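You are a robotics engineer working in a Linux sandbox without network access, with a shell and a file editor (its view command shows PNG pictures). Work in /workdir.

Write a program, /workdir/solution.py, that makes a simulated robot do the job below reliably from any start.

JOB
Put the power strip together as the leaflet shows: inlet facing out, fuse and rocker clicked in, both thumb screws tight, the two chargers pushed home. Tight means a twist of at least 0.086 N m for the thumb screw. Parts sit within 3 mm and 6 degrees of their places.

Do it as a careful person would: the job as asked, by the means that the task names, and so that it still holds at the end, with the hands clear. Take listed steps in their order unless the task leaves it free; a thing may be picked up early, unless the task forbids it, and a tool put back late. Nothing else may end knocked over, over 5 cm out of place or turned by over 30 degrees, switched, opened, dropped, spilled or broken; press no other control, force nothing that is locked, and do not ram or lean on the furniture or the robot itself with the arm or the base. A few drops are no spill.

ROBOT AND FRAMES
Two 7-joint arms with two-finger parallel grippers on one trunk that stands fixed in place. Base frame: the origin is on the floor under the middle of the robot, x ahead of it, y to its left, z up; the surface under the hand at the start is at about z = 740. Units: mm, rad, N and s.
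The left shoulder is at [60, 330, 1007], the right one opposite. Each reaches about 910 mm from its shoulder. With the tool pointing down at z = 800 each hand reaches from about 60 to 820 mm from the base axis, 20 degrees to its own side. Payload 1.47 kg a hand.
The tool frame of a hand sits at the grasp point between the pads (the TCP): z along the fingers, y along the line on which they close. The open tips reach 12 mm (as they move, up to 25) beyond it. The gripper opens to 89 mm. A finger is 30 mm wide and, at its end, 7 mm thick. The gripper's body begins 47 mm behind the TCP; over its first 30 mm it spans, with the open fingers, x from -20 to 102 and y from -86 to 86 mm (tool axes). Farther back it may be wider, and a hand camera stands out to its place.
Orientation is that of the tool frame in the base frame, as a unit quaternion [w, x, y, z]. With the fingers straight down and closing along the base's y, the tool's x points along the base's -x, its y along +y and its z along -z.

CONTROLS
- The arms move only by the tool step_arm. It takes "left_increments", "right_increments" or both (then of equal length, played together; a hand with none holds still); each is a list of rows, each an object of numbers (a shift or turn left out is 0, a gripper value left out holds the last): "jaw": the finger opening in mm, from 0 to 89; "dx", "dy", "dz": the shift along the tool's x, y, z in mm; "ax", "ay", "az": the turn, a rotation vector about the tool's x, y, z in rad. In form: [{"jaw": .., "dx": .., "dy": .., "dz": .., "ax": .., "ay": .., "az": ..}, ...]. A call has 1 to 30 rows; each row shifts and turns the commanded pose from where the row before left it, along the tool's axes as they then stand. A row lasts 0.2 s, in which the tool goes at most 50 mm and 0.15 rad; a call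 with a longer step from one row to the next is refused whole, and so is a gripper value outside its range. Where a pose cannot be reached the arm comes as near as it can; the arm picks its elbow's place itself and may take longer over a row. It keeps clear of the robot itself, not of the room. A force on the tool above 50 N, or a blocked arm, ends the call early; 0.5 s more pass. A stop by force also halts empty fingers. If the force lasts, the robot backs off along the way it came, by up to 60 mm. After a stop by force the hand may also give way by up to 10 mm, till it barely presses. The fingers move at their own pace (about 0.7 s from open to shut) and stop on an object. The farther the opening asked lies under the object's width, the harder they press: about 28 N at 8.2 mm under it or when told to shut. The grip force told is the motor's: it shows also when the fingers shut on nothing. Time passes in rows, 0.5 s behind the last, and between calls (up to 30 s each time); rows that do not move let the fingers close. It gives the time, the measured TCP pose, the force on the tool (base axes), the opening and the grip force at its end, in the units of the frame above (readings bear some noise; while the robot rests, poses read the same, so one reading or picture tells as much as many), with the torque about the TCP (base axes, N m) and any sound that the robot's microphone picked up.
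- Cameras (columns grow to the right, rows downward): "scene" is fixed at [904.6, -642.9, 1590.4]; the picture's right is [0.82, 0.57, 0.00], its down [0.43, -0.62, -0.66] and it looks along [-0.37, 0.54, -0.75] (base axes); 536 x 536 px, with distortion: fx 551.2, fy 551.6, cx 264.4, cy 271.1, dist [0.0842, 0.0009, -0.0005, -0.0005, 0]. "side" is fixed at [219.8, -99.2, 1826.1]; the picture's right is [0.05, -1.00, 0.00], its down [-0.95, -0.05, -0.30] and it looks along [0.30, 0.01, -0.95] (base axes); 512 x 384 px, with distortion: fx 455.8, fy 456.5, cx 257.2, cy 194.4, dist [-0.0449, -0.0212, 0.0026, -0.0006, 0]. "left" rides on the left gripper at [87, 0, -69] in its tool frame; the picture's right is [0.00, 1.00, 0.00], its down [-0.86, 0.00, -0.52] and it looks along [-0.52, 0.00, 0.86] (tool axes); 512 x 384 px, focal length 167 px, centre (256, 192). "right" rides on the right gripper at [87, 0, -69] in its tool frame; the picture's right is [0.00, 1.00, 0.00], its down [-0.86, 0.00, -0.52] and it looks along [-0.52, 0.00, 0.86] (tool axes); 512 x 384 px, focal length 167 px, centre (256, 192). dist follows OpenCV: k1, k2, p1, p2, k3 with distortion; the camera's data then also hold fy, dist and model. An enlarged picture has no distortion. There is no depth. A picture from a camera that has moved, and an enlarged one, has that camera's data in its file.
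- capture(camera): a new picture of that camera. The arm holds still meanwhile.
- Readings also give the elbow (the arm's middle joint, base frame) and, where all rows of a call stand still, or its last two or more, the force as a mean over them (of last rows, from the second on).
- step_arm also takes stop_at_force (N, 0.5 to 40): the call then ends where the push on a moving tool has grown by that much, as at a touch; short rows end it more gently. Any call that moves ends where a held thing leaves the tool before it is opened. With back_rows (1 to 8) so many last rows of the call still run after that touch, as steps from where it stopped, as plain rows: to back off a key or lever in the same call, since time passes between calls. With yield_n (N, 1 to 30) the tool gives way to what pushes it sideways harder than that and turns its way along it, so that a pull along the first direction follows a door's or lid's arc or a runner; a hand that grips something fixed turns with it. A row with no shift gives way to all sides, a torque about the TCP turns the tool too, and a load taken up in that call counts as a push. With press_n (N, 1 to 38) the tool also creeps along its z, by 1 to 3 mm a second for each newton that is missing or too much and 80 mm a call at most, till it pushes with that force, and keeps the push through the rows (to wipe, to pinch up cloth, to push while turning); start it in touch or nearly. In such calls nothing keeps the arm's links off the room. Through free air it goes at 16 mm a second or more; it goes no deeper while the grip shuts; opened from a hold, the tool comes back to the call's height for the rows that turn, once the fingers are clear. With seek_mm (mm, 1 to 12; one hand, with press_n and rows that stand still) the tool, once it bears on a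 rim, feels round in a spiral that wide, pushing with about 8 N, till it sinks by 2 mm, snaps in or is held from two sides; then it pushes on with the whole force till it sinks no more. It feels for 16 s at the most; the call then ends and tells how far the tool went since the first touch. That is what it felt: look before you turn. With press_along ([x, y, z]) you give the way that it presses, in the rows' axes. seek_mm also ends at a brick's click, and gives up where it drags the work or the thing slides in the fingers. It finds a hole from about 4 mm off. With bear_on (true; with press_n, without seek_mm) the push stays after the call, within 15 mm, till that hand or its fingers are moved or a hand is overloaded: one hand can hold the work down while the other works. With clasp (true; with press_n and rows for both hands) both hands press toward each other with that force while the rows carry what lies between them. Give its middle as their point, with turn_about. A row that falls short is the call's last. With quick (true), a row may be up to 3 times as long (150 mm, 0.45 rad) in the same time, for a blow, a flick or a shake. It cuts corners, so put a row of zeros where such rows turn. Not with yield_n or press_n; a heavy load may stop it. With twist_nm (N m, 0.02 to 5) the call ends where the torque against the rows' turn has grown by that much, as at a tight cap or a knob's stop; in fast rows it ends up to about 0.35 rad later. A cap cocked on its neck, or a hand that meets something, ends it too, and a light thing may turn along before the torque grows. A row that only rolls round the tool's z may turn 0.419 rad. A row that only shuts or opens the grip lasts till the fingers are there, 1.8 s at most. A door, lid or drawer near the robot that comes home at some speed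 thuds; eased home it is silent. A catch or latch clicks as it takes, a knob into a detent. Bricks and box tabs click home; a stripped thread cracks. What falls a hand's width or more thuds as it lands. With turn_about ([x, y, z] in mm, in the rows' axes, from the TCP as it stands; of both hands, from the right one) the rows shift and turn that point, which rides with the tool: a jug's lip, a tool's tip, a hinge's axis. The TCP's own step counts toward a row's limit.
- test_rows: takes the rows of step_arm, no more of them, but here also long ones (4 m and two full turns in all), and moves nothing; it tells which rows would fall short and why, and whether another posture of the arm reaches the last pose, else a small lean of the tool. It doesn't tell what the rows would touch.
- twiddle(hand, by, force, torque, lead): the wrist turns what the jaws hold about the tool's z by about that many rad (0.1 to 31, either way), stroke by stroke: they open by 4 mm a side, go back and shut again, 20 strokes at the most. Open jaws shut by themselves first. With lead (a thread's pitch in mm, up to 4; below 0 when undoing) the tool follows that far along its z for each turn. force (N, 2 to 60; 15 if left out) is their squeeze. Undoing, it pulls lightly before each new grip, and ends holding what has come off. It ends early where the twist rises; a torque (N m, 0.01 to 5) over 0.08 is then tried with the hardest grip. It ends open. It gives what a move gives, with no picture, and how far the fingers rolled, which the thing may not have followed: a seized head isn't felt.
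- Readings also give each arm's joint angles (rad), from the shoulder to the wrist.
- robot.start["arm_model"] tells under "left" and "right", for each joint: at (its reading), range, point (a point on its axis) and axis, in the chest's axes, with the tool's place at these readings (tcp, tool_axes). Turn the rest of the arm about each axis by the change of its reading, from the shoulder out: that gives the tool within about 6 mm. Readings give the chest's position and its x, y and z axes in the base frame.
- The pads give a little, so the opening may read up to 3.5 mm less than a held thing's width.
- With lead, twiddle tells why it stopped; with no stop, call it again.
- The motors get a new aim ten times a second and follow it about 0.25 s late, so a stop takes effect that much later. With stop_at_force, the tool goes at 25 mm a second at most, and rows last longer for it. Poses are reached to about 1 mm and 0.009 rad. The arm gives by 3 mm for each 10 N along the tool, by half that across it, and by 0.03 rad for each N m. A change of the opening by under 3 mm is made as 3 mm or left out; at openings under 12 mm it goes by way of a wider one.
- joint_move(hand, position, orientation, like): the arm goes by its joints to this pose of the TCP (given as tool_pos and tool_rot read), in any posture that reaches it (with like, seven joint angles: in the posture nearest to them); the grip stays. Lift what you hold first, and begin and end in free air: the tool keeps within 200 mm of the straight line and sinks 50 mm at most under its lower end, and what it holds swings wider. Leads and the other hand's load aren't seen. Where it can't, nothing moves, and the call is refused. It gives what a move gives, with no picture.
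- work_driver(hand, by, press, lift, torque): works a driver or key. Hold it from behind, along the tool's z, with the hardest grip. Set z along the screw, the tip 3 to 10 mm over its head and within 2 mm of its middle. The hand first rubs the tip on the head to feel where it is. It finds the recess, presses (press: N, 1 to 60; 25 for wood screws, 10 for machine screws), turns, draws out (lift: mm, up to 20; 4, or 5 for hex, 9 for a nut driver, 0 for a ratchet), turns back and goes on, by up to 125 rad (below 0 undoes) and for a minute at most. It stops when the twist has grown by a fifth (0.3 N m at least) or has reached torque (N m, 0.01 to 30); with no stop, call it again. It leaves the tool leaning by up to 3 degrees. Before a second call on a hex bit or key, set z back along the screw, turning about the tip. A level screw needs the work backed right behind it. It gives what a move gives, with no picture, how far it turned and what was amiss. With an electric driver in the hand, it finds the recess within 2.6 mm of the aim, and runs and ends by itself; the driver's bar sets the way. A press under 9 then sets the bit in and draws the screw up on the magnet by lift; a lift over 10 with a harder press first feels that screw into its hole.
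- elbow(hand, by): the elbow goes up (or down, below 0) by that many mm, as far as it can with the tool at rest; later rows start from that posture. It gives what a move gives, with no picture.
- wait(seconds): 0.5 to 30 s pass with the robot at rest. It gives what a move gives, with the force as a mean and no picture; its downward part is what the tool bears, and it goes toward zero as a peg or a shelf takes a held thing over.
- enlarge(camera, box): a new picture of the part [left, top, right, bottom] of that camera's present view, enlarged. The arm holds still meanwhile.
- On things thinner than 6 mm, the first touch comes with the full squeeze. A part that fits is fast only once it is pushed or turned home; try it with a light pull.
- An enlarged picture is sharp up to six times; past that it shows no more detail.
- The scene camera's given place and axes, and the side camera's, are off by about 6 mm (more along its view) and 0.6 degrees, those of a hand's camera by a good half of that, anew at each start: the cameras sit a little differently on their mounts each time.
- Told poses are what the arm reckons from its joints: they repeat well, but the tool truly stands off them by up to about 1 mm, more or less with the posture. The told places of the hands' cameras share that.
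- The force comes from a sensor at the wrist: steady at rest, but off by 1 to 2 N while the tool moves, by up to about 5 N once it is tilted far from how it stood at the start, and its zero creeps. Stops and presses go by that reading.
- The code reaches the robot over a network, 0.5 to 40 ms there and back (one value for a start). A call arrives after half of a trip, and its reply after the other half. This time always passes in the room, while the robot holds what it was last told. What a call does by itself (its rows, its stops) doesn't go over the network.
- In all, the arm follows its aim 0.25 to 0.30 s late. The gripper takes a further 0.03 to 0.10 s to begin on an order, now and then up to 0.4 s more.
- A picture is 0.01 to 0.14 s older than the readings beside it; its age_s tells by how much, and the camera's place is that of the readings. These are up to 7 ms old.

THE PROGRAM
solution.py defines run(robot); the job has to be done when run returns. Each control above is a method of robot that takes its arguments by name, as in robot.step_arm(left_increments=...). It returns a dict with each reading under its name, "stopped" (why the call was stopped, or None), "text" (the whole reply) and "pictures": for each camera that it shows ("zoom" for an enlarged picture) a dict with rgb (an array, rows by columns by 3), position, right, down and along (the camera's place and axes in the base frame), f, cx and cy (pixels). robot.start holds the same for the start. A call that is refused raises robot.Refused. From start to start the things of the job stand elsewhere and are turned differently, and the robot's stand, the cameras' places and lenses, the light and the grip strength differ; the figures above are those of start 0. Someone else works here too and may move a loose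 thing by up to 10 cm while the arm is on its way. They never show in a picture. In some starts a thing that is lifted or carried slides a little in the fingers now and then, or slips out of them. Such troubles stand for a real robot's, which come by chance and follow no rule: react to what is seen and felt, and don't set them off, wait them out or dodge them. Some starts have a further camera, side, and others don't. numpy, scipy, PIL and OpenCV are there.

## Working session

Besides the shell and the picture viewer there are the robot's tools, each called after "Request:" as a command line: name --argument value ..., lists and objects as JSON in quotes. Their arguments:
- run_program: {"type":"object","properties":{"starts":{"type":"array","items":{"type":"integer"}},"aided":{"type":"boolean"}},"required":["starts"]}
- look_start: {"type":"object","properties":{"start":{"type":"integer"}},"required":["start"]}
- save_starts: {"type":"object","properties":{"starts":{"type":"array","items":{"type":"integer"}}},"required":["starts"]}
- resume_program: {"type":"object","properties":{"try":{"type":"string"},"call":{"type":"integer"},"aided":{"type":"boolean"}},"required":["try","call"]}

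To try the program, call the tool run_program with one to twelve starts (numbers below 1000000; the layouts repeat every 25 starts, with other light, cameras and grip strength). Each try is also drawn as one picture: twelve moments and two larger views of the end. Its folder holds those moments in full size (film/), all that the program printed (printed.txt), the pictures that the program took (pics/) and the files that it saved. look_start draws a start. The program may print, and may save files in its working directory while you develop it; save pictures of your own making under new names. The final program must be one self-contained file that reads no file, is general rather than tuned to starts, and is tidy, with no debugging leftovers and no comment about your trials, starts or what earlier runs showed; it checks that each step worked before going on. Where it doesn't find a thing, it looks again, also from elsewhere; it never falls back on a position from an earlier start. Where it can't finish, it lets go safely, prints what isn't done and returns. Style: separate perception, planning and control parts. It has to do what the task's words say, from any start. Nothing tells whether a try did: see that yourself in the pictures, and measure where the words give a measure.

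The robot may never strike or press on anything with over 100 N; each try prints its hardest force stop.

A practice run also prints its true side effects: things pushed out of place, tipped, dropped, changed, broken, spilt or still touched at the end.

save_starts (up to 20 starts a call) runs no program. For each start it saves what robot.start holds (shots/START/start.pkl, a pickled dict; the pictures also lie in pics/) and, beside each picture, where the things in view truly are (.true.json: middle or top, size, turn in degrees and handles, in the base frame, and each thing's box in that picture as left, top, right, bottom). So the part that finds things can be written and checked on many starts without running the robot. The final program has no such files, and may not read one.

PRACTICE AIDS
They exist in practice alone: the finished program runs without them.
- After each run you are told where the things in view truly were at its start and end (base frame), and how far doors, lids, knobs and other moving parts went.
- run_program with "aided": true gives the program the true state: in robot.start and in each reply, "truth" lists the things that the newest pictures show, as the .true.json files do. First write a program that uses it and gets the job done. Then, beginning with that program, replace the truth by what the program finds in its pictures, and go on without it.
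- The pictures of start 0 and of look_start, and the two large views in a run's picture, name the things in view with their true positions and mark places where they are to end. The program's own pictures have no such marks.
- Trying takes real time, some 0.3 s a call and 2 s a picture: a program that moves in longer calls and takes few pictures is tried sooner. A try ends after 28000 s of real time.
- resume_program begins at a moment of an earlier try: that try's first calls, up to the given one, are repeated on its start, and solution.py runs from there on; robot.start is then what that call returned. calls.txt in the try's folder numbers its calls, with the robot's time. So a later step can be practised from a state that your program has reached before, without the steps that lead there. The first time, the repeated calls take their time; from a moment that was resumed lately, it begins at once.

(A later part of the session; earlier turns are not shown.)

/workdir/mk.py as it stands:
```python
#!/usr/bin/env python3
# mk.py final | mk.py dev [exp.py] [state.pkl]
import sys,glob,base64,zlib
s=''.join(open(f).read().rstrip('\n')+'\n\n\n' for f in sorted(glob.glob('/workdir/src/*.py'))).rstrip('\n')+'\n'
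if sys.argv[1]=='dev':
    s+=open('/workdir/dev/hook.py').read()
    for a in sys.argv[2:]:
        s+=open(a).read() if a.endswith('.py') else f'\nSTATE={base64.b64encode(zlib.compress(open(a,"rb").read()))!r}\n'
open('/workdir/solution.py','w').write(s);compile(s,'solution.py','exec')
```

```bash
cd /workdir && cat src/90_job.py src/25_seats.py exp/tumble.py
```

```text
PUSHES = (8, 14, 19, 24, 29, 34, 38, 38)
SCREW_PITCH, SCREW_TORQUE = 0.7, 0.12
FUSE_PLAY = 0.3
MOST_ATTEMPTS, MOST_TROUBLES = 3, 10


class Assembler(Handler):
    """Fills the seats in their order, and checks each before it goes on."""

    def __init__(self, robot):
        super().__init__(robot)
        self.troubles = dict.fromkeys(SEATS, 0)

    def inspect(self, thing, seat, good):
        """Measures how a part lies in its seat, from other sides too before it is taken not to be good."""
        misfit = inspect_seat(self.scene, self.arm.camera, thing, seat)
        for yaw in (55 * DEG, -55 * DEG):
            if not (misfit and good(misfit)) and self.look_at(thing.position, 180, yaw, 28 * DEG):
                misfit = inspect_seat(self.scene, self.arm.camera, thing, seat) or misfit
        if not misfit:
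            self.scene.forget(thing)
        if not (misfit and good(misfit)):
            raise Trouble(f"the {seat.kind.name} doesn't sit as it should")
        return misfit

    def review(self):
        """Checks that the parts still in view are in their seats. Cups over one that isn't have to come out too."""
        seated = [thing for seat in SEATS for thing in self.scene.things if thing.seat is seat]
        for k, thing in enumerate(seated):
            stack = [later for later in seated[k:] if later.encloses(thing.points).any()]
            if not thing.seat.finish and len(stack) < 4 and all(later.kind is CUP for later in stack[1:]):
                try:
                    self.inspect(thing, thing.seat, Misfit.home)
                except Trouble:
                    for part in stack:
                        part.seat = None
                    raise

    def reach_over(self, thing, seat, height, opening, most_lean, **options):
        """Hovers over a seat. Gives the tool's pose, in the seat's axes, that has the fingertips so high over it."""
        home = expected_pose(self.scene, seat)
        plan = plan_touch(Room(self.scene, [thing]), self.arm.hand, shifted(home, height * Z), opening, most_lean,
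                          **options)
        if not plan:
            raise Trouble(f"no hand reaches the {seat.kind.name} from above")
        hand, tool, joints = plan
        self.use(hand)
        self.hover_over(tool, joints)
        return inverse(home) @ tool

    def centre(self, thing, seat):
        """The fuse has little play between its end stops: pinches its ends till it lies midway between them."""
        error, bias = misfit_of(self.scene, thing, seat).across, 0.0
        for _ in range(4):
            if abs(error) < FUSE_PLAY and not (thing.attempts and not bias):
                break
            on_seat, arm = self.reach_over(thing, seat, 2.8, 32, 0, yaws=2), self.arm
            arm.set_jaw(39)
            arm.feel(self.locate(seat, 18) @ on_seat, 2 * GENTLE)
            for dither in (0.3, 0, 0.5, 0.2, 0.7, 0.1, 0.6, 0.4):
                home = self.locate(seat, 18)
                across = np.cross(Z, home[:3, 0])
                tool = shifted(home @ on_seat, bias * across)
                missing = (tool - arm.camera.last_tool)[:3, 3] @ across
                if abs(missing) < 0.6 * FUSE_PLAY:
                    break
                arm.move(shifted(tool, 0.5 * missing * across + dither * Z))
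            arm.set_jaw(30)
            arm.set_jaw(38)
            self.leave()
            error = self.inspect(thing, seat, Misfit.entered).across
            bias -= 0.6 * error

    def press_till_click(self, tool):
        """Pushes harder and harder toward a pose of the tool, unless the fingers slip past that."""
        for force in PUSHES:
            if not self.clicked() and (self.arm.pose - tool)[2, 3] > -6:
                self.arm.press(force)

    def plug_in(self, thing, seat):
        """Pushes a charger in by its sides, which softens its snap."""
        on_seat, arm = self.reach_over(thing, seat, 18, 48, 0, yaws=2), self.arm
        tool = self.locate(seat) @ on_seat
        arm.set_jaw(48)
        arm.move_warily(shifted(tool, 10 * Z))
        arm.set_jaw(0)
        self.press_till_click(tool)
        arm.set_jaw(48)
        self.leave()

    def push_on(self, thing, seat):
        """Pushes on a part with shut fingers. Tells whether they feel it to be all the way down."""
        top = (seat.kind.shape.points @ seat.pose[2, :3]).max()
        on_seat, arm = self.reach_over(thing, seat, top, 0, 30 * DEG), self.arm
        tool = self.locate(seat) @ on_seat
        arm.set_jaw(0)
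        arm.move_warily(shifted(tool, (seat.standoff + 7) * Z))
        arm.feel(shifted(tool, -5 * Z))
        self.press_till_click(tool)
        down = abs(arm.pose - tool)[2, 3] < 0.7
        self.leave()
        return down

    def click_in(self, thing, seat):
        self.inspect(thing, seat, Misfit.entered)
        if seat.finish == "clip":
            self.centre(thing, seat)
        thing.attempts += 1
        push = self.plug_in if seat.finish == "plug" and thing.attempts == 1 else self.push_on
        down = push(thing, seat)
        if not (self.clicked() or (down and thing.attempts == MOST_ATTEMPTS)):
            raise Trouble(f"the {seat.kind.name} didn't click")

    def tighten(self, thing, seat):
        """Turns a screw down by its head till it is tight. One that binds before it is down is backed off first."""
        self.inspect(thing, seat, Misfit.entered)
        on_seat, arm, tight = self.reach_over(thing, seat, 3, 18, 0), self.arm, False
        for _ in range(8):
            misfit = inspect_seat(self.scene, arm.camera, thing, seat)
            if tight and not (misfit and misfit.high > 2):
                return self.leave()
            if tight:
                arm.twiddle(-7, -SCREW_PITCH, 2 * SCREW_TORQUE)
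            elif misfit and misfit.entered():
                arm.set_jaw(min(arm.opening, 34))
                place = thing.position + (on_seat[2, 3] - min(misfit.high, 0)) * Z
                arm.move_warily(frame(arm.aim[:3, :3], place))
            else:
                raise Trouble("the thumb screw isn't seen to stand in its hole")
            tight = arm.twiddle(16, SCREW_PITCH, SCREW_TORQUE)
        thing.attempts += 1
        raise Trouble("the thumb screw doesn't come tight")

    def clicked(self):
        return any(arm.heard_click for arm in self.arms.values())

    def supply(self, seat):
        """Gives the part that has entered a seat, after bringing one there if none has."""
        scene, kind = self.scene, seat.kind
        self.look_for_lost()
        if kind in scene.last_places or not scene.spare(kind):
            self.find(kind)
        for thing in scene.spare(kind):
            misfit = misfit_of(scene, thing, seat)
            stuck = thing.attempts == MOST_ATTEMPTS and not self.clicked()
            if (misfit.entered() if seat.finish else misfit.home()) and not stuck:
                return thing
        afresh = self.troubles[seat] % 3 == 2
        while strays := [thing for thing in scene.strays() if afresh or thing.kind is not kind]:
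            self.bring(strays[:1])
        if self.troubles[seat] and not scene.strays():
            self.review()
        if not scene.spare(kind):
            raise Trouble(f"the {kind.name} was lost from sight")
        thing = self.bring(scene.strays() or scene.spare(kind), seat)
        thing.attempts = 0
        return thing

    def fill(self, seat):
        thing = self.supply(seat)
        if seat.finish == "screw":
            self.tighten(thing, seat)
        elif not seat.finish:
            self.inspect(thing, seat, Misfit.home)
        elif not self.clicked():
            self.click_in(thing, seat)
        thing.seat, thing.pose = seat, expected_pose(self.scene, seat)
        for arm in self.arms.values():
            arm.heard_click = False

    def open_seats(self):
        return [seat for seat in SEATS if all(thing.seat is not seat for thing in self.scene.things)]

    def assemble(self):
        self.prepare()
        self.survey()
        self.find(BASE)
        while seats := self.open_seats():
            try:
                self.intent = None
                self.fill(seats[0])
            except Trouble as trouble:
                print(f"{seats[0].kind.name}: {trouble}")
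                self.troubles[seats[0]] += 1
                if self.troubles[seats[0]] == MOST_TROUBLES:
                    raise
                if self.intent is not None:
                    self.scene.setbacks.append(self.intent)
                place = self.arm.pose[:3, 3]
                self.free_hand()
                self.look_over(place, 330)


def run(robot):
    assembler = Assembler(robot)
    try:
        assembler.assemble()
    except Trouble as trouble:
        print(f"Giving up: {trouble}")
    finally:
        assembler.free_hand()
        with suppress(Trouble):
            assembler.park()
        left = ", ".join(seat.kind.name for seat in assembler.open_seats())
        print(f"Not done: {left}" if left else "The power strip is assembled.")
@dataclass(eq=False)
class Seat:
    """Where a part belongs, in the base's axes."""
    kind: Kind
    pose: np.ndarray
    standoff: float = 0.0       # how far over that it is let go
    finish: str = ""            # what then brings it home
    leeway: float = 2.7         # how far aside it may seem to be; more where only its hole lets it stand so low
    way_in: tuple = ()          # offsets that it passes on its way down, to keep clear of what stands close


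COVER_SEAT = Seat(COVER, frame(None, (0, 0, 28.5)), leeway=4, way_in=((-2.5, 0, 24), (-2.5, 0, 9), (0, 0, 7)))
SEATS = (Seat(BAR, frame(None, (39, 0, FLOOR + 9.5))),
         *(Seat(RAIL, frame(None, (39, y, FLOOR + 10))) for y in (9.5, -9.5)),
         Seat(FUSE, frame(turn(90 * DEG * X), (-104, 0, 18.5)), 4.5, "clip"),
         Seat(SWITCH, frame(None, (-76, 0, FLOOR + 19))),
         Seat(INLET, frame(None, (-144.5, 0, FLOOR + 12.5))),
         *(Seat(CUP, frame(None, (x, 0, FLOOR + 18))) for x in SOCKETS),
         COVER_SEAT,
         Seat(ROCKER, frame(None, (-76, 0, 46)), 2, "press", 5),
         *(Seat(SCREW, frame(None, (x, 0, 45)), 5, "screw", 6) for x in POSTS),
         Seat(GREEN_CHARGER, frame(None, (SOCKETS[0], 0, 44.5)), 12, "plug", 6),
         Seat(YELLOW_CHARGER, frame(None, (SOCKETS[2], 0, 44.5)), 12, "plug", 6))
# practice only: cover alone, let go beside the posts so that it tumbles
import zlib
_ins = Handler.insert; _n = [0]
def _ins2(s, seat, twin):
    _n[0] += seat is COVER_SEAT
    if seat is COVER_SEAT and _n[0] <= 2:
        a = s.arm; d = (RNG.choice((-1, 1)) * RNG.uniform(3, 25), RNG.uniform(-10, 10), RNG.uniform(0, 20))
        with suppress(Trouble): a.move(shifted(a.aim, d))
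        log('LETGO', 10, d); a.set_jaw(a.opening + 14); a.set_jaw(0)
        raise Trouble('let go on purpose')
    return _ins(s, seat, twin)
Handler.insert = _ins2
_os = Assembler.open_seats
Assembler.open_seats = lambda s: [a for a in _os(s) if a is COVER_SEAT or a.kind in (CUP, SWITCH, INLET)]
def main(robot):
    global RNG
    RNG = np.random.default_rng(zlib.crc32(robot.start['pictures']['left']['rgb'].tobytes())); _run(robot)
```

```bash
cd /workdir && cat src/60_plan.py
```

```text
LEAST_PLAY = 5
STOP_COST = 1.5
PAD_HALF_WIDTH, PAD_INSET = 15, 1.5


@dataclass
class Grip:
    """The tool's pose in a part's axes, the part's width between the pads, and how poor the hold is."""
    tool: np.ndarray
    width: float
    cost: float

    def opening(self, play=LEAST_PLAY):
        return max(self.width + play, 12)


def grips_on_pinch(kind, pinch, axis):
    """Grips on two opposite faces: from all round, shallow and deep, and with the pads' middles or their sides."""
    middle, half = (pinch.low + pinch.high) / 2, (pinch.high - pinch.low) / 2
    across, width = np.eye(3)[axis], 2 * half[axis]
    face = np.array(list(itertools.product(*([0] if i == axis else spread(-half[i], half[i], 1) for i in range(3)))))
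    hand = hand_shape(round(width) + 2, round(width) + LEAST_PLAY)
    approaches = [*turns(across, np.arange(24) * 15 * DEG) @ np.roll(across, 1),
                  *(-up for up in kind.rests if up @ across == 0 and np.abs(up).max() < 1)]
    for ahead, flip in itertools.product(approaches, (1,) if kind.symmetry == ROUND and axis < 2 else (1, -1)):
        axes = np.array([np.cross(flip * across, ahead), flip * across, ahead]).T
        sideways, _, deep = (face @ axes).T
        for reach, slide in itertools.product((3, 5, 7, 9, 12, 15, 18, 22, 26), (0, 6, -6, 11, -11, 14, -14)):
            tip = deep.min() + reach
            inset = np.minimum(PAD_HALF_WIDTH - np.abs(sideways - slide), tip - PAD_INSET - deep)
            touched = face[inset > 0]
            tool = frame(axes, middle + axes @ (slide, 0, tip - fingertip(width)))
            if len(touched) > 3 and hand.gap_to(carry(inverse(tool @ FINGER_AXES), kind.shape.points), 1) > 0.3:
                lever = length(np.cross(touched.mean(0) + middle, across))
                cost = (2.5 + 0.1 * lever) / length(touched.std(0)) + 2 / inset.max() + 0.025 * abs(slide)
                yield Grip(tool, width, cost)


class Grips:
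    """Grips, with their tool poses, their costs and the corners of their hands as arrays."""

    def __init__(self, grips):
        self.each = grips
        self.tools, self.costs = np.array([grip.tool for grip in grips]), np.float32([grip.cost for grip in grips])
        self.outlines = np.array([carry(grip.tool, hand_outline(grip.width, grip.opening())) for grip in grips])


@lru_cache(maxsize=None)
def grips_of(kind):
    return Grips([replace(grip, cost=grip.cost + drawback) for pinch, axis, drawback in kind.pinches
                  for grip in grips_on_pinch(kind, pinch, axis) if grip.cost < 4])


@dataclass
class Hold:
    """A part's pose and the posture of the arm that holds it there."""
    part: np.ndarray
    joints: np.ndarray


@dataclass
class Transfer:
    """One carry of a part: which hand takes it how, where from and where to, and the cost of its whole route."""
    hand: str
    grip: Grip
    source: Hold
    target: Hold
    cost: float
    final: bool


class Placement:
    """A part at a pose, and what it costs either hand to hold it there by each grip.

    The costs begin as estimates and are worked out in full only for the grips that come into question."""
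    ALLOWANCE = 0.4

    def __init__(self, room, kind, pose, grips, in_seat=False):
        self.room, self.grips, self.joints = room, grips, {}
        twins = pose @ kind.twins
        self.twins = twins[(np.abs(twins[:, 2, :3] @ grips.tools[:, :3, 1].T) < kind.most_cant).any(1)]
        tools = self.twins[:, None] @ grips.tools
        lean, cant = np.arccos(np.clip(-tools[..., 2, 2], -1, 1)), np.abs(tools[..., 2, 1])
        height = (grips.outlines @ self.twins[:, 2, :3].T).min(1).T + pose[2, 3] - TABLE
        fit = (height > 0.1) & (lean < 92 * DEG) & (cant < kind.most_cant) & (in_seat * grips.costs < MAKESHIFT)
        costs = np.where(fit, grips.costs / 2, np.inf) + room.misgivings(tools)
        costs += (1.0 if in_seat else 0.6) * lean ** 2 + 3 * cant + 0.6 / np.clip(height, 1, 4)
        flanges = tools[..., :3, 3] - WRIST_TO_TCP[2] * tools[..., :3, 2]
        self.costs = self.ALLOWANCE + np.float32([
            costs + np.interp(length(flanges - SHOULDERS[hand]), (660, 725), (0, 0.3), right=np.inf) for hand in HANDS])
        self.lowest = self.costs.min(1, initial=np.inf)

    def work_out(self, hand, twin, index):
        grip = self.grips.each[index]
        tool = self.twins[twin] @ grip.tool
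        gap, joints, cost = self.room.gap(tool, grip.width, grip.opening()), None, np.inf
        if gap > 0.2:
            joints, cost = self.room.working_posture(HANDS[hand], tool)
        else:
            self.costs[:, twin, index] = np.inf
        self.joints[hand, twin, index] = joints
        self.costs[hand, twin, index] += cost + closeness(gap) - self.ALLOWANCE
        self.lowest[:, index] = self.costs[:, :, index].min(1)

    def hold(self, hand, index):
        """The cheapest way for a hand to hold the part by a grip, or None if its cost had to be worked out first."""
        key = hand, self.costs[hand, :, index].argmin(), index
        return Hold(self.twins[key[1]], self.joints[key]) if key in self.joints else self.work_out(*key)


def closeness(gap):
    """The cost of passing things so closely."""
    return 2.5 / (gap + 0.3) - 0.39


def cheapest_route(source, stops, targets, limit):
    """The first carry of the cheapest route to one of the targets, by way of any of the stops."""
    nodes = [source, *targets, *stops]
    lowest = np.array([node.lowest.ravel() for node in nodes])
    links = np.array([(row + lowest).min(1) for row in lowest], float)
    while targets:
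        costs, before = dijkstra(links + STOP_COST, indices=0, return_predecessors=True)
        route = [1 + costs[1:1 + len(targets)].argmin()]
        if costs[route[0]] - STOP_COST >= limit:
            break
        while route[0]:
            route.insert(0, before[route[0]])
        keys = [(node, *divmod((lowest[a] + lowest[b]).argmin(), len(source.grips.each)))
                for a, b in itertools.pairwise(route) for node in (a, b)]
        changed = next((node for node, hand, index in [keys[-1], *keys] if not nodes[node].hold(hand, index)), None)
        if changed is None:
            _, hand, index = keys[0]
            return Transfer(HANDS[hand], source.grips.each[index], source.hold(hand, index),
                            nodes[route[1]].hold(hand, index), costs[route[-1]] - STOP_COST, len(route) == 2)
        lowest[changed] = nodes[changed].lowest.ravel()
        links[changed] = links[:, changed] = (lowest[changed] + lowest).min(1)
    return None


def bare_spots(room, outline, drawbacks=None):
    """Places on the table for the middle of an outline, the best first: with room around it, and close to it."""
    places, middle = room.places[::4, ::4][room.elbow_room[::4, ::4] > 25], outline.mean(0)[:2]
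    space = np.minimum(room.elbow_room[room.cells(places[:, None] + outline[:, :2] - middle)].min(1), 55)
    costs = drawbacks(places) if drawbacks else 0.1 * length(places - middle)
    costs = costs + sum(30 * (length(places - tool[:2, 3]) < 50) for tool in room.scene.setbacks)
    return places[np.argsort(costs - space + 1e3 * (space < 15))]


def table_stops(room, kind, near, grips):
    """Free places to put a part down, in each way that it can lie: close to a point, and where both hands reach."""
    def reaches(places):
        return np.array([length(places - SHOULDERS[hand][:2]) for hand in HANDS])

    wishes = (lambda places: 0.1 * np.abs(reaches(places).min(0) - 480) + 0.03 * length(places - near[:2]),
              lambda places: 0.15 * np.maximum(reaches(places).max(0), 560))
    stops = []
    for up, yaw in itertools.product(kind.rests + kind.unsteady, np.arange(12) * 30 * DEG):
        if abs(up[2]) < 1 or yaw < 1.99 * np.pi / kind.symmetry:
            rotation = turn(yaw * Z) @ turn(aligning(up, Z))
            outline = kind.shape.points[some_of(len(kind.shape.points), 80)] @ rotation.T
            for place in {tuple(bare_spots(room, outline, wish)[0] - outline.mean(0)[:2]) for wish in wishes}:
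                stops.append(Placement(room, kind, resting(kind, rotation, place, TABLE), grips))
    return stops


def plan_transfer(scene, thing, goal=None):
    """The next carry that brings a part toward a goal pose or, if there is none, out of the way."""
    room, kind, grips = Room(scene, [thing]), thing.kind, grips_of(thing.kind)
    source = Placement(room, kind, thing.pose, grips)
    if goal is None:
        aside = cheapest_route(source, [], table_stops(room, kind, thing.position, grips), 40)
        return aside and replace(aside, final=False)
    targets = [Placement(room, kind, goal, grips, in_seat=True)]
    direct = cheapest_route(source, [], targets, 9)
    if direct and direct.cost < 5:
        return direct
    stops = table_stops(room, kind, thing.position, grips)
    return cheapest_route(source, stops, targets, direct.cost if direct else 40) or direct


def best_hold(placements, hand, limit):
    """The best hold at one of these placements for a hand that has its part already, and so only one grip."""
    key = HANDS.index(hand), 0
    while (best := min(placements, key=lambda placement: placement.lowest[key])).lowest[key] < limit:
        if hold := best.hold(*key):
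            return hold
    return None


def revise_transfer(scene, held, transfer, goal):
    """The carry as it can still be made if the part has come to sit otherwise in the fingers, or None."""
    room, kind, grip = Room(scene, [held.thing]), held.thing.kind, replace(transfer.grip, tool=inverse(held.pose))
    tips = corners_of(box(16, grip.width / 2, around(fingertip(grip.width), 1), ""))
    if length(carry(grip.tool, tips) - carry(transfer.grip.tool, tips)).max() < 2:
        return transfer
    grips = Grips([replace(grip, cost=0)])
    for pose, limit in ((goal, 9 if transfer.final else 3), (transfer.target.part, 9)):
        if pose is not None and (hold := best_hold([Placement(room, kind, pose, grips)], transfer.hand, limit)):
            return replace(transfer, grip=grip, target=hold, final=pose is goal)
    hold = best_hold(table_stops(room, kind, held.thing.position, grips), transfer.hand, 9)
    return hold and replace(transfer, grip=grip, target=hold, final=False)


def plan_fetch(scene, things, goal):
    """The thing to take next and its carry: the handiest of these things, or one in their way, or one to topple."""
    gaps = {other: min(other.distance_to(thing.position) for thing in things)
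            for other in scene.things if other.loose and other not in things}
    neighbours = sorted((other for other in gaps if gaps[other] < 65), key=gaps.get)
    upturned = [thing for thing in things if thing.kind.unsteady and thing.pose[2, 2] < -0.5]
    for candidates, aim in [(things, goal), *(([other], None) for other in upturned + neighbours[:2])]:
        plans = [(thing, transfer) for thing in candidates if (transfer := plan_transfer(scene, thing, aim))]
        if plans:
            return min(plans, key=lambda plan: plan[1].cost)
    return None, None


def plan_touch(room, busy_hand, spot, opening, most_lean, yaws=12):
    """The hand, the tool's pose and the posture for bringing the fingertips down on a spot.

    The fingers close along the spot's y, or one of so many directions spread evenly from there."""
    options, point = [], spot[:3, 3]
    for hand, lean, yaw in itertools.product(HANDS, np.arange(0, most_lean + 0.01, 5 * DEG), np.arange(yaws) / yaws):
        rotation = turn((2 * np.pi * yaw + heading(spot[:3, 0])) * Z) @ FINGERS_DOWN
        axis = unit(np.cross(Z, SHOULDERS[hand] - point))
        rotation = turn(lean * max([*rotation.T, *-rotation.T], key=axis.dot)) @ rotation
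        tips = hand_outline(opening, opening) @ rotation.T
        tool = frame(rotation, point - tips[tips[:, 2] < tips[:, 2].min() + 0.5].mean(0))
        joints, cost = room.working_posture(hand, tool, 52)
        cost += 4 * lean + 20 * abs(rotation[2, 0]) + 0.3 * (hand != busy_hand) + room.misgivings(tool)
        if cost < np.inf:
            options.append((cost + closeness(room.gap(tool, opening, opening)), hand, tool, joints))
    return min(options, key=lambda option: option[0])[1:] if options else None
```

```bash
cd /workdir && export OMP_NUM_THREADS=1 && ./mk.py dev && time timeout 560 python dev/mock.py 101 0.02 1 2>&1 | tail -15; cat dev/sm.sh
```

```text
101 69s 4 ['.0 mm, not on the socket cup', 'made out between the fingers'] ['The power strip is assembled.']
#!/bin/bash
# short summary of the logs of a run number
for d in /workdir/runs/$1*; do echo "## $(basename $d) $(grep '== state end' $d/log.txt)"; grep -n "^>>\|Error" $d/log.txt | cut -c1-${2:-130}; done
real	1m9.405s
user	1m8.636s
sys	0m0.309s
```

```bash
cd /workdir && for f in runs/0[23]*/log.txt; do awk -v f=$f '/^STEP 11/{s=1} /^STEP 12/{s=0} s&&/ plan rocker/{match($0,/lean., [0-9]+, [0-9]+/); l=substr($0,RSTART+7,RLENGTH-7); fin=($0~/True/)?"F":"s"; o=o" ["l" "fin"]"} s&&/^  high/{o=o" h"$2} s&&/^>>/{o=o" !"substr($0,12,30)} END{if(o)print substr(f,6,13),o}' $f; done | cut -c1-200 | tail -90
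```

```text
022_start1412  [0, 0 F] h0.37
022_start1417  [0, 0 F] h0.28
022_start1421  [0, 0 F] !the hand met something on its  [0, 0 F] h5.5 h0.6
022_start1424  [0, 0 F] h0.6
022_start1431  [0, 0 F] h5.04 h0.04
023_start1415  [0, 0 F] h5.61 h5.1 !no free way was found for the  [0, 0 F] h3.64 h-0.75
024_start1432  [15, 15 F] [0, 0 F] h0.42
024_start1433  [0, 0 F] !the fingers shut to 0.0 mm, no [0, 0 F] !the hand met something on its  [30, 30 F] h5.65 h4.91 h5.52 h4.95 h5.94 h0.14
024_start1435  [0, 0 F] h0.12
024_start1438  [0, 0 F] h-0.55
024_start1439  [0, 0 F] h0.52
024_start1440  [0, 0 F] h0.19
024_start1444  [0, 0 F] h5.13 h0.53
024_start1445  [0, 0 F] h0.38
024_start1447  [0, 0 F] h4.83 h0.02
024_start1448  [0, 0 F] h0.08
025_start1450  [0, 0 F] h0.53
025_start1451  [0, 0 F] h-0.29
025_start1452  [0, 0 F] h-0.48
025_start1453  [0, 0 F] h0.6
025_start1454  [0, 0 F] h-0.33
025_start1455  [0, 0 F] h1.01
025_start1456  [0, 0 F] h0.52
025_start1459  [0, 0 F] h0.29
025_start1462  [0, 0 F] h4.21 h-3.0
025_start1465  [0, 0 F] h5.35 h0.84
025_start1466  [0, 0 F] !the fingers shut to 0.0 mm, no [0, 0 F] h-0.17
025_start1471  [0, 0 F] h5.19 h-0.22
028_start1478  [0, 0 F] h0.43
028_start1483  [0, 0 F] h6.84 h0.43
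028_start1484  [0, 0 F] h-0.52
028_start1486  [0, 0 F] h0.47
029_start1511  [0, 0 F] h5.16 h-1.06
029_start1512  [0, 0 F] h-0.57
029_start1513  [0, 0 F] h5.8 h-0.99
029_start1514  [0, 0 F] h0.32
029_start1515  [0, 0 F] h5.03 h-0.18
029_start1516  [0, 0 F] h4.6 h-0.61
029_start1517  [0, 0 F] h0.35
029_start1518  [0, 0 F] h-1.17
029_start1519  [0, 0 F] h0.52
029_start1520  [0, 0 F] h0.36
029_start1521  [0, 0 F] [0, 0 F] h5.2 h4.99 h5.03 h0.23
029_start1522  [0, 0 F] h0.68
031_start1532  [15, 15 F] h-1.51
031_start1536  [0, 0 F] h5.23 h-0.17
032_start1553  [0, 0 F] !let go on purpose [0, 0 F] h-1.24
032_start1559  [0, 0 F] h-0.12
032_start1563  [0, 0 F] !let go on purpose
032_start1565  [0, 0 F] h-0.43
036_start1583  [0, 0 F] [30, 60 s] [60, 30 F] h4.58 h4.29 h4.2 h4.2 h6.1 h2.07 !the rocker doesn't go into its [60, 30 s] [30, 60 F] h5.15 h-1.44
036_start1585  [0, 0 F] h0.56
036_start1587  [0, 0 F] h0.41
036_start1588  [0, 0 F] h0.17
036_start1589  [30, 60 s] [60, 30 F] h5.02 h3.28 h5.15 h3.57 h4.63 h3.26 !no free way was found for the  [30, 60 s] [45, 45 F] h5.58 h4.06 h-0.4
036_start1590  [0, 0 F] h-0.21
036_start1591  [0, 0 F] h-0.09
036_start1592  [0, 0 F] h0.34
036_start1593  [0, 0 F] h0.35
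036_start1594  [0, 0 F] h0.24
036_start1595  [0, 0 F] h-1.6
036_start1596  [0, 0 F] h5.2 h0.4
037_start1583  [0, 0 F] !the part slipped from the fing [30, 60 s] [0, 0 F] !let go on purpose [0, 0 s] [0, 0 F] h-1.11 !r strip is assembled.
037_start1585  [0, 0 F] !let go on purpose [0, 0 F] h-1.64 !r strip is assembled.
037_start1588  [0, 0 F] !let go on purpose [30, 60 s] [60, 30 F] h5.74 h5.03 h5.56 h0.06 !r strip is assembled.
037_start1589  [0, 0 F] !let go on purpose [0, 0 F] h-0.22 !r strip is assembled.
037_start1592  [0, 0 F] h4.39 h-1.21 !r strip is assembled.
037_start1595  [0, 0 F] h0.35 !r strip is assembled.
039_start1600  [0, 0 F] h0.13
039_start1601  [0, 0 F] h0.7
039_start1607  [15, 15 F] h0.04
```

```bash
cd /workdir && cat src/20_parts.py
```

```text
TABLE = 740
FLOOR = 6
SOCKETS = (-30, 16, 62, 108)
POSTS = (-126, 145)
ROUND = 24
MAKESHIFT = 6       # the drawback of a pinch that only serves to fetch a part nearer or to turn it over
MOST_CANT = 0.55    # the slope (sine) of the line that the fingers close on, up to which a part falls free of them


@dataclass(eq=False)
class Kind:
    """A kind of thing. A part's z points up as it is fitted, and its x runs along the strip, away from the inlet."""
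    name: str
    shape: Shape
    colour: str                 # the one it is spotted by
    rests: tuple = (Z,)         # which of its directions may point up when it lies free, the likeliest first
    symmetry: int = 1           # how many turns about its z leave it as it was
    pinches: tuple = ()
    reversible: bool = False    # whether it is the same upside down
    unsteady: tuple = ()        # directions that may point up when it is let go, for it then falls into a rest
    most_cant: float = MOST_CANT

    @property
    def long(self):
        return self.shape.radius > 80

    @cached_property
    def twins(self):
        turns = [turn(Z * 2 * np.pi * k / self.symmetry) for k in range(self.symmetry)]
        return np.array([frame(t) for t in turns + [t @ turn(np.pi * X) for t in turns if self.reversible]])


def pinches(*spans, **drawbacks):
    """A box whose opposite faces the pads may take, with the drawback of doing so across each axis that is named."""
    return tuple((box(*spans, ""), "xyz".index(axis), drawback) for axis, drawback in drawbacks.items())


def charger(colour):
    solids = [box(12.8, 18, (2, 32), colour, bevel=3.8), rod(0, 0, 17.9, (-15.2, 2), colour, bevel=1.0),
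              *mirrored(Y, rod(0, 9.5, 2, (-32, -15.2), "steel", bevel=0.8))]
    return Kind(colour + " charger", Shape(solids), colour, (unit(X - 0.176 * Z), Y, -Z), 2,
                pinches(9, 18, (5, 29), y=0.1) + pinches(12.8, 14, (5, 29), x=0.1) + pinches(1.5, 9.5, 32, z=1.5))


BASE = Kind("base", Shape([
    box(178, 47, (-7, 0), "wood"), *mirrored(X, box((160, 172), 20, (0, 8), "wood")),
    *mirrored(X, *mirrored(Y, box((100, 150), (29.2, 41), (0, 8), "wood"))),
    box(160, 29, (0, FLOOR), "white"), box((-160, -157), 22.55, (FLOOR, 12), "white"),
    box((153.7, 160), 22.55, (FLOOR, 12), "white"), box((153.7, 156.3), 22.55, (12, 16.2), "white"),
    box((-132.05, -130.5), 15.7, (FLOOR, 12.4), "white"),
    box(around(-76, 13.7), 17.7, (FLOOR, 13.1), "white"), box(around(-76, 11.5), 15.5, (FLOOR, 13.1), "", hollow=True),
    box((-56.65, -54.45), 15.3, (FLOOR, 11.2), "white"), box((132.45, 134.65), 15.3, (FLOOR, 11.2), "white"),
    *(solid for x in POSTS for solid in (rod(x, 0, 4.2, (FLOOR, 30.3), "white"), rod(x, 0, 4.2, (30.3, 42), "yellow"),
                                         rod(x, 0, 2.2, (31, 42), "", hollow=True))),
    *mirrored(Y, box(160, (22.55, 29), (FLOOR, 12), "white"), box(156.3, (22.55, 25.4), (12, 16.2), "white"),
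              box((-156.3, -153.7), (16.2, 22.55), (12, 16.2), "white"),
              box((-157, -132.05), (13.5, 15.7), (FLOOR, 12.4), "white"),
              box((-54.45, 132.45), (3.6, 5.5), (FLOOR, 11.2), "white"),
              box((-54.45, 132.45), (13.45, 15.3), (FLOOR, 11.2), "white"),
              *(box(around(x, 1.5), (15.3, 22.55), (FLOOR, 13.1), "white") for x in range(-53, 132, 46)),
              box(around(-104, 5.9), around(12, 2.85), (FLOOR, 21.4), "yellow"),
              box(around(-104, 3.9), around(12, 2.85), (16.8, 21.4), "", hollow=True),
              box(around(-104, 4), (16.6, 18.5), (FLOOR, 20.1), "white"))], 2.5), "white")
RACK = Kind("rack", Shape([
    box(100, 104, (0, 8), "wood"), box((-100, -44), 104, (8, 22.5), "wood"),
    *mirrored(Y, *(box(around(x + side, 2.25), around(76, 7.9), (8, 12.2), "wood")
                   for x in (-10, 34, 80) for side in (-6.65, 6.65)))], 2.5), "wood")
CRADLE = Kind("cradle", Shape([box(14, 11, (0, 9.7), "wood"), *mirrored(X, box((3.9, 14), 11, (9.7, 12), "wood"))]),
              "wood", symmetry=2)
LEAFLET = Kind("leaflet", Shape([box((0, 20), 220, (0, 330), "white")], 7), "white")
LEAFLET_LEAN = 20 * DEG

BAR = Kind("earth bar",
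           Shape([box(93, 3, (-9.5, -6.5), "copper"), box(6.75, 1.3, (-6.5, 9.5), "copper")], 1, most_samples=30),
           "copper", (Z, unit(Y - 0.105 * Z)), 2,
           (*pinches(6.75, 1.3, (-6.5, 9.5), x=0, y=1.5), *pinches(14, 3, (-9.5, -6.5), y=MAKESHIFT),
            *pinches(around(25, 14), 3, (-9.5, -6.5), z=MAKESHIFT)), unsteady=(unit(0.58 * Y + Z), unit(0.58 * Y - Z)))
RAIL = Kind("rail", Shape([box(93, 3.45, (-10, -7), "yellow"),
                           *mirrored(X, *(box((x + 2.7 * side, x + 4.25 * side), 3.45, (-7, 10), "yellow")
                                          for x in (23, 69) for side in (1, -1)))]), "yellow", (Z, Y), 2,
            (*pinches(around(23, 4.25), 3.45, (-7, 10), x=0, y=1.5), *pinches(14, 3.45, (-10, -7), y=MAKESHIFT),
             *pinches(around(69, 4.25), 3.45, (-7, 10), x=MAKESHIFT),
             *pinches(around(46, 14), 3.45, (-10, -7), z=MAKESHIFT)), unsteady=(unit(0.58 * Y - Z),))
FUSE = Kind("fuse", Shape([rod(0, 0, 2.85, 10, "white"), *mirrored(Z, rod(0, 0, 3.15, (10, 16), "steel"))], 1), "white",
            (X,), ROUND, pinches(0.5, 3.15, 16, y=3) + pinches(2.5, 2.5, 16, z=0.1), reversible=True)
SWITCH = Kind("switch block", Shape([box(10.85, 14.85, (-19, 13.2), "blue"), box(2.93, 4.9, (13.2, 19), "white")]),
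              "blue", (Z, X, Y), 2, pinches(11, 15, (-19, 13.2), x=0, y=0.1))
INLET = Kind("inlet", Shape([box(11.86, 12.87, 12.5, "black")],
                            printed_outline=[(x, y, 12.52) for x, y in (
                                (-8.3, 0), (1, 7.6), (1, 2.85), (8.3, 2.85), (8.3, -2.85), (1, -2.85), (1, -7.6))]),
             "black", (Z, -Z, X, -X, Y, -Y), 1, pinches(12, 13, 12.5, x=0, y=0.1))
CUP = Kind("socket cup", Shape([box(20.82, 21.82, (2, 18), "grey"), rod(0, 0, 19, (5.8, 18), "", hollow=True),
                                *mirrored(Y, rod(0, 9.5, 2.83, (2, 5.8), "", hollow=True),
                                          box(20.82, (19, 21.82), (-18, 2), "grey"))]), "grey",
           (Z, X, Y, -Z), 2, pinches(21, 22, 18, y=0.1) + pinches(21, 22, (2, 18), x=0.1))
COVER = Kind("cover", Shape([box(160, 29, 16.5, "white"), box(157, 26, (-16.5, 14), "", hollow=True),
                             box(around(-76, 9.6), 13.8, (14, 16.5), "", hollow=True),
                             *(rod(x, 0, 2.5, (14, 16.5), "", hollow=True) for x in POSTS),
                             *(rod(x, 0, 19.2, (14, 16.5), "", hollow=True) for x in SOCKETS)], 2.5), "white",
             (Z, Y, -Y, -Z), 1,
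             (*pinches(16, 29, 16.5, y=0.1), *pinches(around(-7, 5), 4, (14, 16.5), x=2 * MAKESHIFT),
              *pinches(16, (26, 29), 16.5, y=MAKESHIFT, z=MAKESHIFT),
              *pinches(16, (-29, -26), 16.5, y=MAKESHIFT, z=MAKESHIFT)),
             unsteady=tuple(unit(side + up * Z) for side in (Y, -Y) for up in (-0.18, 1.2)), most_cant=1)
ROCKER = Kind("rocker", Shape([box(8.84, 12.84, (-8, -1.7), "red"), box(8.62, 12.62, (-1.7, 7.65), "red"),
                               box(3.7, 5.7, (-8, -1.7), "", hollow=True)]), "red",
              (Z, X, Y, -Z), 2, pinches(9, 13, 8, x=0, y=0.1))
SCREW = Kind("thumb screw", Shape([rod(0, 0, 8.89, (0.96, 11.04), "black"), rod(0, 0, 7.92, (0, 12), "black"),
                                   rod(0, 0, 1.9, (-12.2, 0), "steel", bevel=0.9)], 1), "black",
             (X, -Z), ROUND, (*pinches(1.5, 9, (1, 11), y=0.1), *pinches(1.5, 1.5, 12, z=0.1),
                              *pinches(0.5, 1.9, (-11, 0), y=MAKESHIFT)))
GREEN_CHARGER, YELLOW_CHARGER = charger("green"), charger("yellow")

WIDEST = 89
FINGER_AXES = frame(np.array([X, Z, -Y]).T)
CAMERA_IN_TOOL = frame(turn(-31.13 * DEG * Y) @ turn(90 * DEG * Z), (87, 0, -69))


def fingertip(opening):
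    """How far the tips reach past the TCP: the fingers swing on links."""
    return np.sqrt(55 ** 2 - (opening / 2 - 9.035) ** 2) - 30.04


def plate(half, end, radius, z):
    """A layer of a finger, with its two rounded corners."""
    return [box(half, (end - 39, end - radius), z, "black"), box(half - radius, (end - radius, end), z, "black"),
            *mirrored(X, rod(half - radius, end - radius, radius, z, "black"))]


def finger_shape(opening):
    """Both fingers as the camera sees them, in FINGER_AXES."""
    tip, face = fingertip(opening), opening / 2
    return Shape(mirrored(Z, *plate(14.62, tip - 1.49, 2.8, (face, face + 2)),
                          *plate(15.86, tip, 4.16, (face + 2, face + 6.93)),
                          *plate(7.8, tip - 8.35, 5.6, (face + 6.93, face + 13.9))))


@lru_cache(maxsize=None)
def hand_shape(shut, opened, with_camera=True):
    """The room that a hand takes while it goes between two openings, in FINGER_AXES."""
    tip, back, inner, outer = fingertip(shut), fingertip(opened), shut / 2, opened / 2
    camera = [box((70, 103), (-102, -60), 17, "black"), box((38, 70), (-128, -90), 8, "black")] if with_camera else []
    return Shape([*mirrored(Z, *plate(15.9, tip, 4.2, (inner, outer + 7)),
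                            box(8, (back - 40, tip - 8), (inner, outer + 14), "black"),
                            box(14, (back - 53, tip - 38), (inner, outer + 24), "black"),
                            box(14, (back - 95, tip - 53), (6, outer + 42), "black")),
                  box(24, (-80, -46), 54, "white"), box(38, (-200, -80), 54, "white"),
                  box((-57, -30), (-122, -79), 17, "black"), *camera])


def hand_outline(shut, opened):
    """The points of a hand that stand out, in the tool's axes."""
    tip, back, side = fingertip(shut), fingertip(opened), opened / 2
    return np.vstack([list(itertools.product(xs, (y, -y), (z,))) for xs, y, z in (
        ((-12.5, 12.5), side + 7, tip), ((-15.9, 15.9), side + 7, tip - 2.3), ((-14, 14), side + 24, tip - 38),
        ((-14, 14), side + 42, back - 53), ((-24, 24), 54, -46), ((-38, 38), 54, -80), ((-38, 38), 54, -200),
        ((-57,), 17, -79), ((-57,), 17, -122), ((70, 103), 17, -60), ((103,), 17, -102))])
```

```bash
cd /workdir && cat src/70_arm.py src/45_gauge.py
```

```text
# ======================================================================================================================
# Control
# ======================================================================================================================

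BRISK, WARY, GENTLE = 30, 5, 1.2    # mm a row
RIM = 1.8, 9                        # a part that bears so much too high is on the rim of its seat


class Trouble(Exception):
    """A step didn't go as it should."""


class Refusal(Trouble):
    """The robot won't make a move."""


def poses_between(start, goal, stride):
    step = offset(goal, start)
    count = int(max(length(step[:3]) / stride, length(step[3:]) / 0.1)) + 1
    return [nudged(start, step * (k + 1) / count) for k in range(count)]


class Arm:
    """An arm's readings and its plain moves."""

    def __init__(self, robot, hand):
        self.robot, self.hand = robot, hand
        self.camera = Camera(robot, self)
        self._read(robot.start)
        self.aim = self.pose
        self.gripped_width = 0.0
        self.heard_click = False

    def _read(self, reply):
        rotation = Rotation.from_quat(np.roll(reply[f"{self.hand}_tool_rot"], -1)).as_matrix()
        self.pose = frame(rotation, reply[f"{self.hand}_tool_pos"])
        self.joints = np.array(reply[f"{self.hand}_joint angles"])
        self.force = np.array(reply[f"{self.hand}_contact_force"])
        self.opening = max(reply[f"{self.hand}_grip_width"], 0)

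    def _call(self, control, **arguments):
        try:
            reply = control(**arguments)
        except self.robot.Refused as refusal:
            raise Refusal(f"a move was refused: {refusal}") from None
        self._read(reply)
        self.heard_click |= bool(re.search(r"heard:.*(snap|click)", reply["text"]))
        if reply["stopped"] or "out of reach" in reply["text"]:
            self.aim = self.pose
        if self.opening < max(self.gripped_width - 5, 0.5 * self.gripped_width):
            self.gripped_width = 0.0
            raise Trouble("the part slipped from the fingers")
        return reply

    def follow(self, poses, jaw=None, **options):
        """Moves through the poses, a row for each. Tells whether it was stopped, which only options allow for."""
        for first in range(0, len(poses), 30):
            rows = []
            for pose in poses[first:first + 30]:
                step, self.aim = offset(inverse(self.aim) @ pose, np.eye(4)), pose
                rows.append(dict(zip(("dx", "dy", "dz", "ax", "ay", "az"), step.tolist())))
            if jaw is not None:
                rows[0]["jaw"] = float(min(jaw, WIDEST))
            reply = self._call(self.robot.step_arm, **{f"{self.hand}_increments": rows}, **options)
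            if reply["stopped"] and options:
                return True
            if reply["stopped"] or ("out of reach" in reply["text"] and length((pose - self.pose)[:3, 3]) > 2):
                raise Trouble(f"a move fell short: {reply['stopped'] or 'out of reach'}")
        return False

    def move(self, goal, stride=BRISK):
        self.follow(poses_between(self.aim, goal, stride))

    def feel(self, goal, stride=GENTLE, force=3.5):
        """Moves toward a pose till it touches something. Tells whether it did."""
        return self.follow(poses_between(self.aim, goal, stride), stop_at_force=force)

    def move_warily(self, goal):
        if self.feel(goal, WARY, 5):
            raise Trouble("the hand met something on its way down")

    def press(self, force):
        """Pushes down. A loaded arm strains outward, so it aims inward, and gives way to any sideways force left."""
        way = unit(0.25 * unit((SHOULDERS[self.hand] - self.aim[:3, 3]) * (X + Y)) - Z)
        relieved = shifted(self.aim, np.clip(0.2 * self.force, -2, 2) * (X + Y))
        self.follow([relieved] * 3, press_n=force, press_along=(way @ self.aim[:3, :3]).tolist())
        self.aim = self.pose

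    def seek(self):
        """Feels round for the hole whose rim the held part bears on."""
        self.follow([self.aim] * 2, press_n=8, seek_mm=3, press_along=(-self.aim[2, :3]).tolist())
        self.aim = self.pose

    def set_jaw(self, opening):
        self.gripped_width = 0.0
        if abs(opening - self.opening) > 1:
            self.follow([self.aim] * int(2 + abs(opening - self.opening) / 25), jaw=opening)

    def swing(self, start, end):
        """Goes from posture to posture, in pieces so short that the robot takes them and the tool hardly swerves."""
        tools = arm_at(self.hand, np.linspace(start, end, 9))[0]
        places, orientation = tools[:, :3, 3], np.roll(Rotation.from_matrix(tools[-1, :3, :3]).as_quat(), 1)
        if (length(places - np.linspace(places[0], places[-1], 9)).max() < 120
                and places[:, 2].min() > places[[0, -1], 2].min() - 30):
            with suppress(Refusal):
                reply = self._call(self.robot.joint_move, hand=self.hand, position=places[-1].tolist(),
                                   orientation=orientation.tolist(), like=end.tolist())
                if reply["stopped"]:
                    raise Trouble(f"the arm was stopped on its way: {reply['stopped']}")
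                self.aim = tools[-1]
                return
        if np.abs(end - start).max() < 0.2:
            self.move(tools[-1])
        else:
            self.swing(start, (start + end) / 2)
            self.swing((start + end) / 2, end)

    def twiddle(self, angle, lead, torque):
        """Turns what is between the fingers. Tells whether the twist rose to the torque."""
        reply = self._call(self.robot.twiddle, hand=self.hand, by=angle, force=15, torque=torque, lead=lead)
        self.aim = self.pose
        return "torque asked" in (reply["stopped"] or "")
@dataclass
class Misfit:
    """How far a part is off its seat: along the strip, across it, upward at its higher end, and by what angle."""
    seat: Seat
    along: float
    across: float
    high: float
    angle: float

    def near(self):
        return np.hypot(self.along, self.across) < self.seat.leeway

    def entered(self):
        return self.near() and self.high < self.seat.standoff + 2.8 and self.angle < 12 * DEG

    def home(self):
        return self.near() and self.high < 2.3 and self.angle < 5 * DEG


def nearest_twin(kind, pose, like):
    return max(pose @ kind.twins, key=lambda twin: (twin[:3, :3] * like[:3, :3]).sum())


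def expected_pose(scene, seat):
    return scene.of_kind(BASE)[0].pose @ seat.pose


def misfit_of(scene, thing, seat):
    home = expected_pose(scene, seat)
    twin = nearest_twin(thing.kind, home, thing.pose)
    shift, angles = np.split(offset(thing.pose, twin), 2)
    along, across, high = shift @ turn(heading(home[:3, 0]) * Z)
    return Misfit(seat, along, across, high + abs(thing.pose[2, 0] - twin[2, 0]) * thing.kind.shape.high[0],
                  length(np.cross(angles, home[:3, 2]) if thing.kind.symmetry == ROUND else angles))


def locate_seat(scene, camera, seat, held=None, margin=60):
    """Measures where a seat is, by the base around it or, once that is on, by the cover, which hides its own seat."""
    base = scene.of_kind(BASE)[0]
    if seat is COVER_SEAT:
        return base.pose @ seat.pose
    guide = next((thing for thing in scene.things if thing.seat is COVER_SEAT), base)
    on_base = np.eye(4) if guide is base else COVER_SEAT.pose
    picture = scene.close_up(camera, carry(base.pose @ seat.pose, seat.kind.shape.corners), margin,
                             [guide, held and held.thing])
    if held:
        picture.obstacles.append((held.thing.kind.shape, picture.tool @ held.pose, 1.0))
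    level = resting(BASE, turn(heading(base.pose[:3, 0]) * Z), base.position, TABLE) @ on_base
    shape, doubt = guide.kind.shape, covariance_of((1.5, 1.5, 0.4), (0.1, 0.1, 0.25))
    estimate = plainest(0.03, fit(picture, shape, level, Estimate(level, doubt)),
                        best_fit(picture, shape, [level], 3, doubt))
    if estimate.edges > 0.4:
        base.pose = estimate.pose @ inverse(on_base)
        for thing in scene.things:
            thing.pose = base.pose @ thing.seat.pose if thing.seated else thing.pose
    return base.pose @ seat.pose


def fit_in_seat(picture, seat, home, last_pose):
    """Fits a part as down in its seat, if maybe tipped over, as standing straight but higher, and as lying anyhow."""
    shape, raised = seat.kind.shape, [shifted(home, up * Z) for up in np.arange(0, seat.standoff + 8, 2)]
    down = best_fit(picture, shape, [home], 1, covariance_of((0.7, 0.7, 0.1), (0.1, 0.1, 2)))
    if seat.kind in (BAR, RAIL):
        tipped = [swung(raised[1], way * roll * DEG * home[:3, 0], carry(raised[1], (shape.low[2] + 1.5) * Z))
                  for way in (1, -1) for roll in (30, 50, 70, 90)]
        down = plainest(0.03, down, best_fit(picture, shape, tipped, 2, covariance_of(0.7, 2.5), keep=4))
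    return plainest(0.06, down, best_fit(picture, shape, raised, 0.3, covariance_of((0.3, 0.3, 1), (0.1, 0.1, 2))),
                    best_fit(picture, shape, [*raised, last_pose], 1.5, covariance_of(0.7, 2.5), keep=4))


def inspect_seat(scene, camera, thing, seat):
    """Measures how a part lies in its seat. Gives None if it isn't made out there."""
    if not camera.faces(thing.position):
        return None
    home = locate_seat(scene, camera, seat, margin=18 if seat.finish == "clip" else 60)
    picture = scene.close_up(camera, carry(home, seat.kind.shape.corners), 14, [thing])
    estimate = fit_in_seat(picture, seat, nearest_twin(seat.kind, home, thing.pose), thing.pose)
    if not estimate.plausible or estimate.seen < 0.25:
        return None
    thing.pose, thing.score = estimate.pose, estimate.score
    return misfit_of(scene, thing, seat)


def fit_held(picture, shape, pose):
    """Fits a part between the fingers: as it is thought to sit, or slid and turned, a large part by more."""
    def turned(angles, sag=0):
        return [shifted(swung(pose, way * angle * DEG * axes[:, 1], tips), sag * down)
                for angle in angles for way in (1, -1) if angle or way > 0]

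    axes, tips = picture.tool[:3, :3], carry(picture.tool, 18 * Z)
    down, both = axes[2, 1] * axes[:, 1] - Z, np.kron(np.eye(2), axes)
    firm, loose = (both @ covariance_of(*doubts) @ both.T
                   for doubts in (((0.6, 0.5, 0.2), (0.5, 0.15, 0.7)), ((1, 0.5, 1), (1, 2, 0.7))))
    slides = [turned((0, 2, 5, 10, 16, 24))]
    if shape.radius > 30:
        slides.append(turned((0, 5, 10, 16, 24), 15) + turned(range(32, 90, 8)))
    return plainest(0.06, best_fit(picture, shape, [pose], 1.5, firm, axes.T[:2]),
                    *(best_fit(picture, shape, poses, 8, loose, axes.T[::2]) for poses in slides))


def measure_held(scene, camera, held):
    """Measures how a part sits between the fingers. Tells whether it is there, as far as it can show at all."""
    kind = held.thing.kind
    picture = scene.close_up(camera, carry(camera.arm.pose @ held.pose, kind.shape.corners), 8, [held.thing])
    estimate = fit_held(picture, kind.shape, picture.tool @ held.pose)
    hidden = picture.hidden(carry(picture.tool @ held.pose, kind.shape.points[::5]), picture.obstacles).mean() > 0.55
    seen = estimate.edges > (0.8 if hidden else 0.45) and estimate.colour > 0.15
    if seen:
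        before, held.pose = held.pose, inverse(picture.tool) @ estimate.pose
        if kind.symmetry == ROUND:
            held.pose[:3, :3] = turn(aligning(before[:3, 2], held.pose[:3, 2])) @ before[:3, :3]
    return seen or hidden
```

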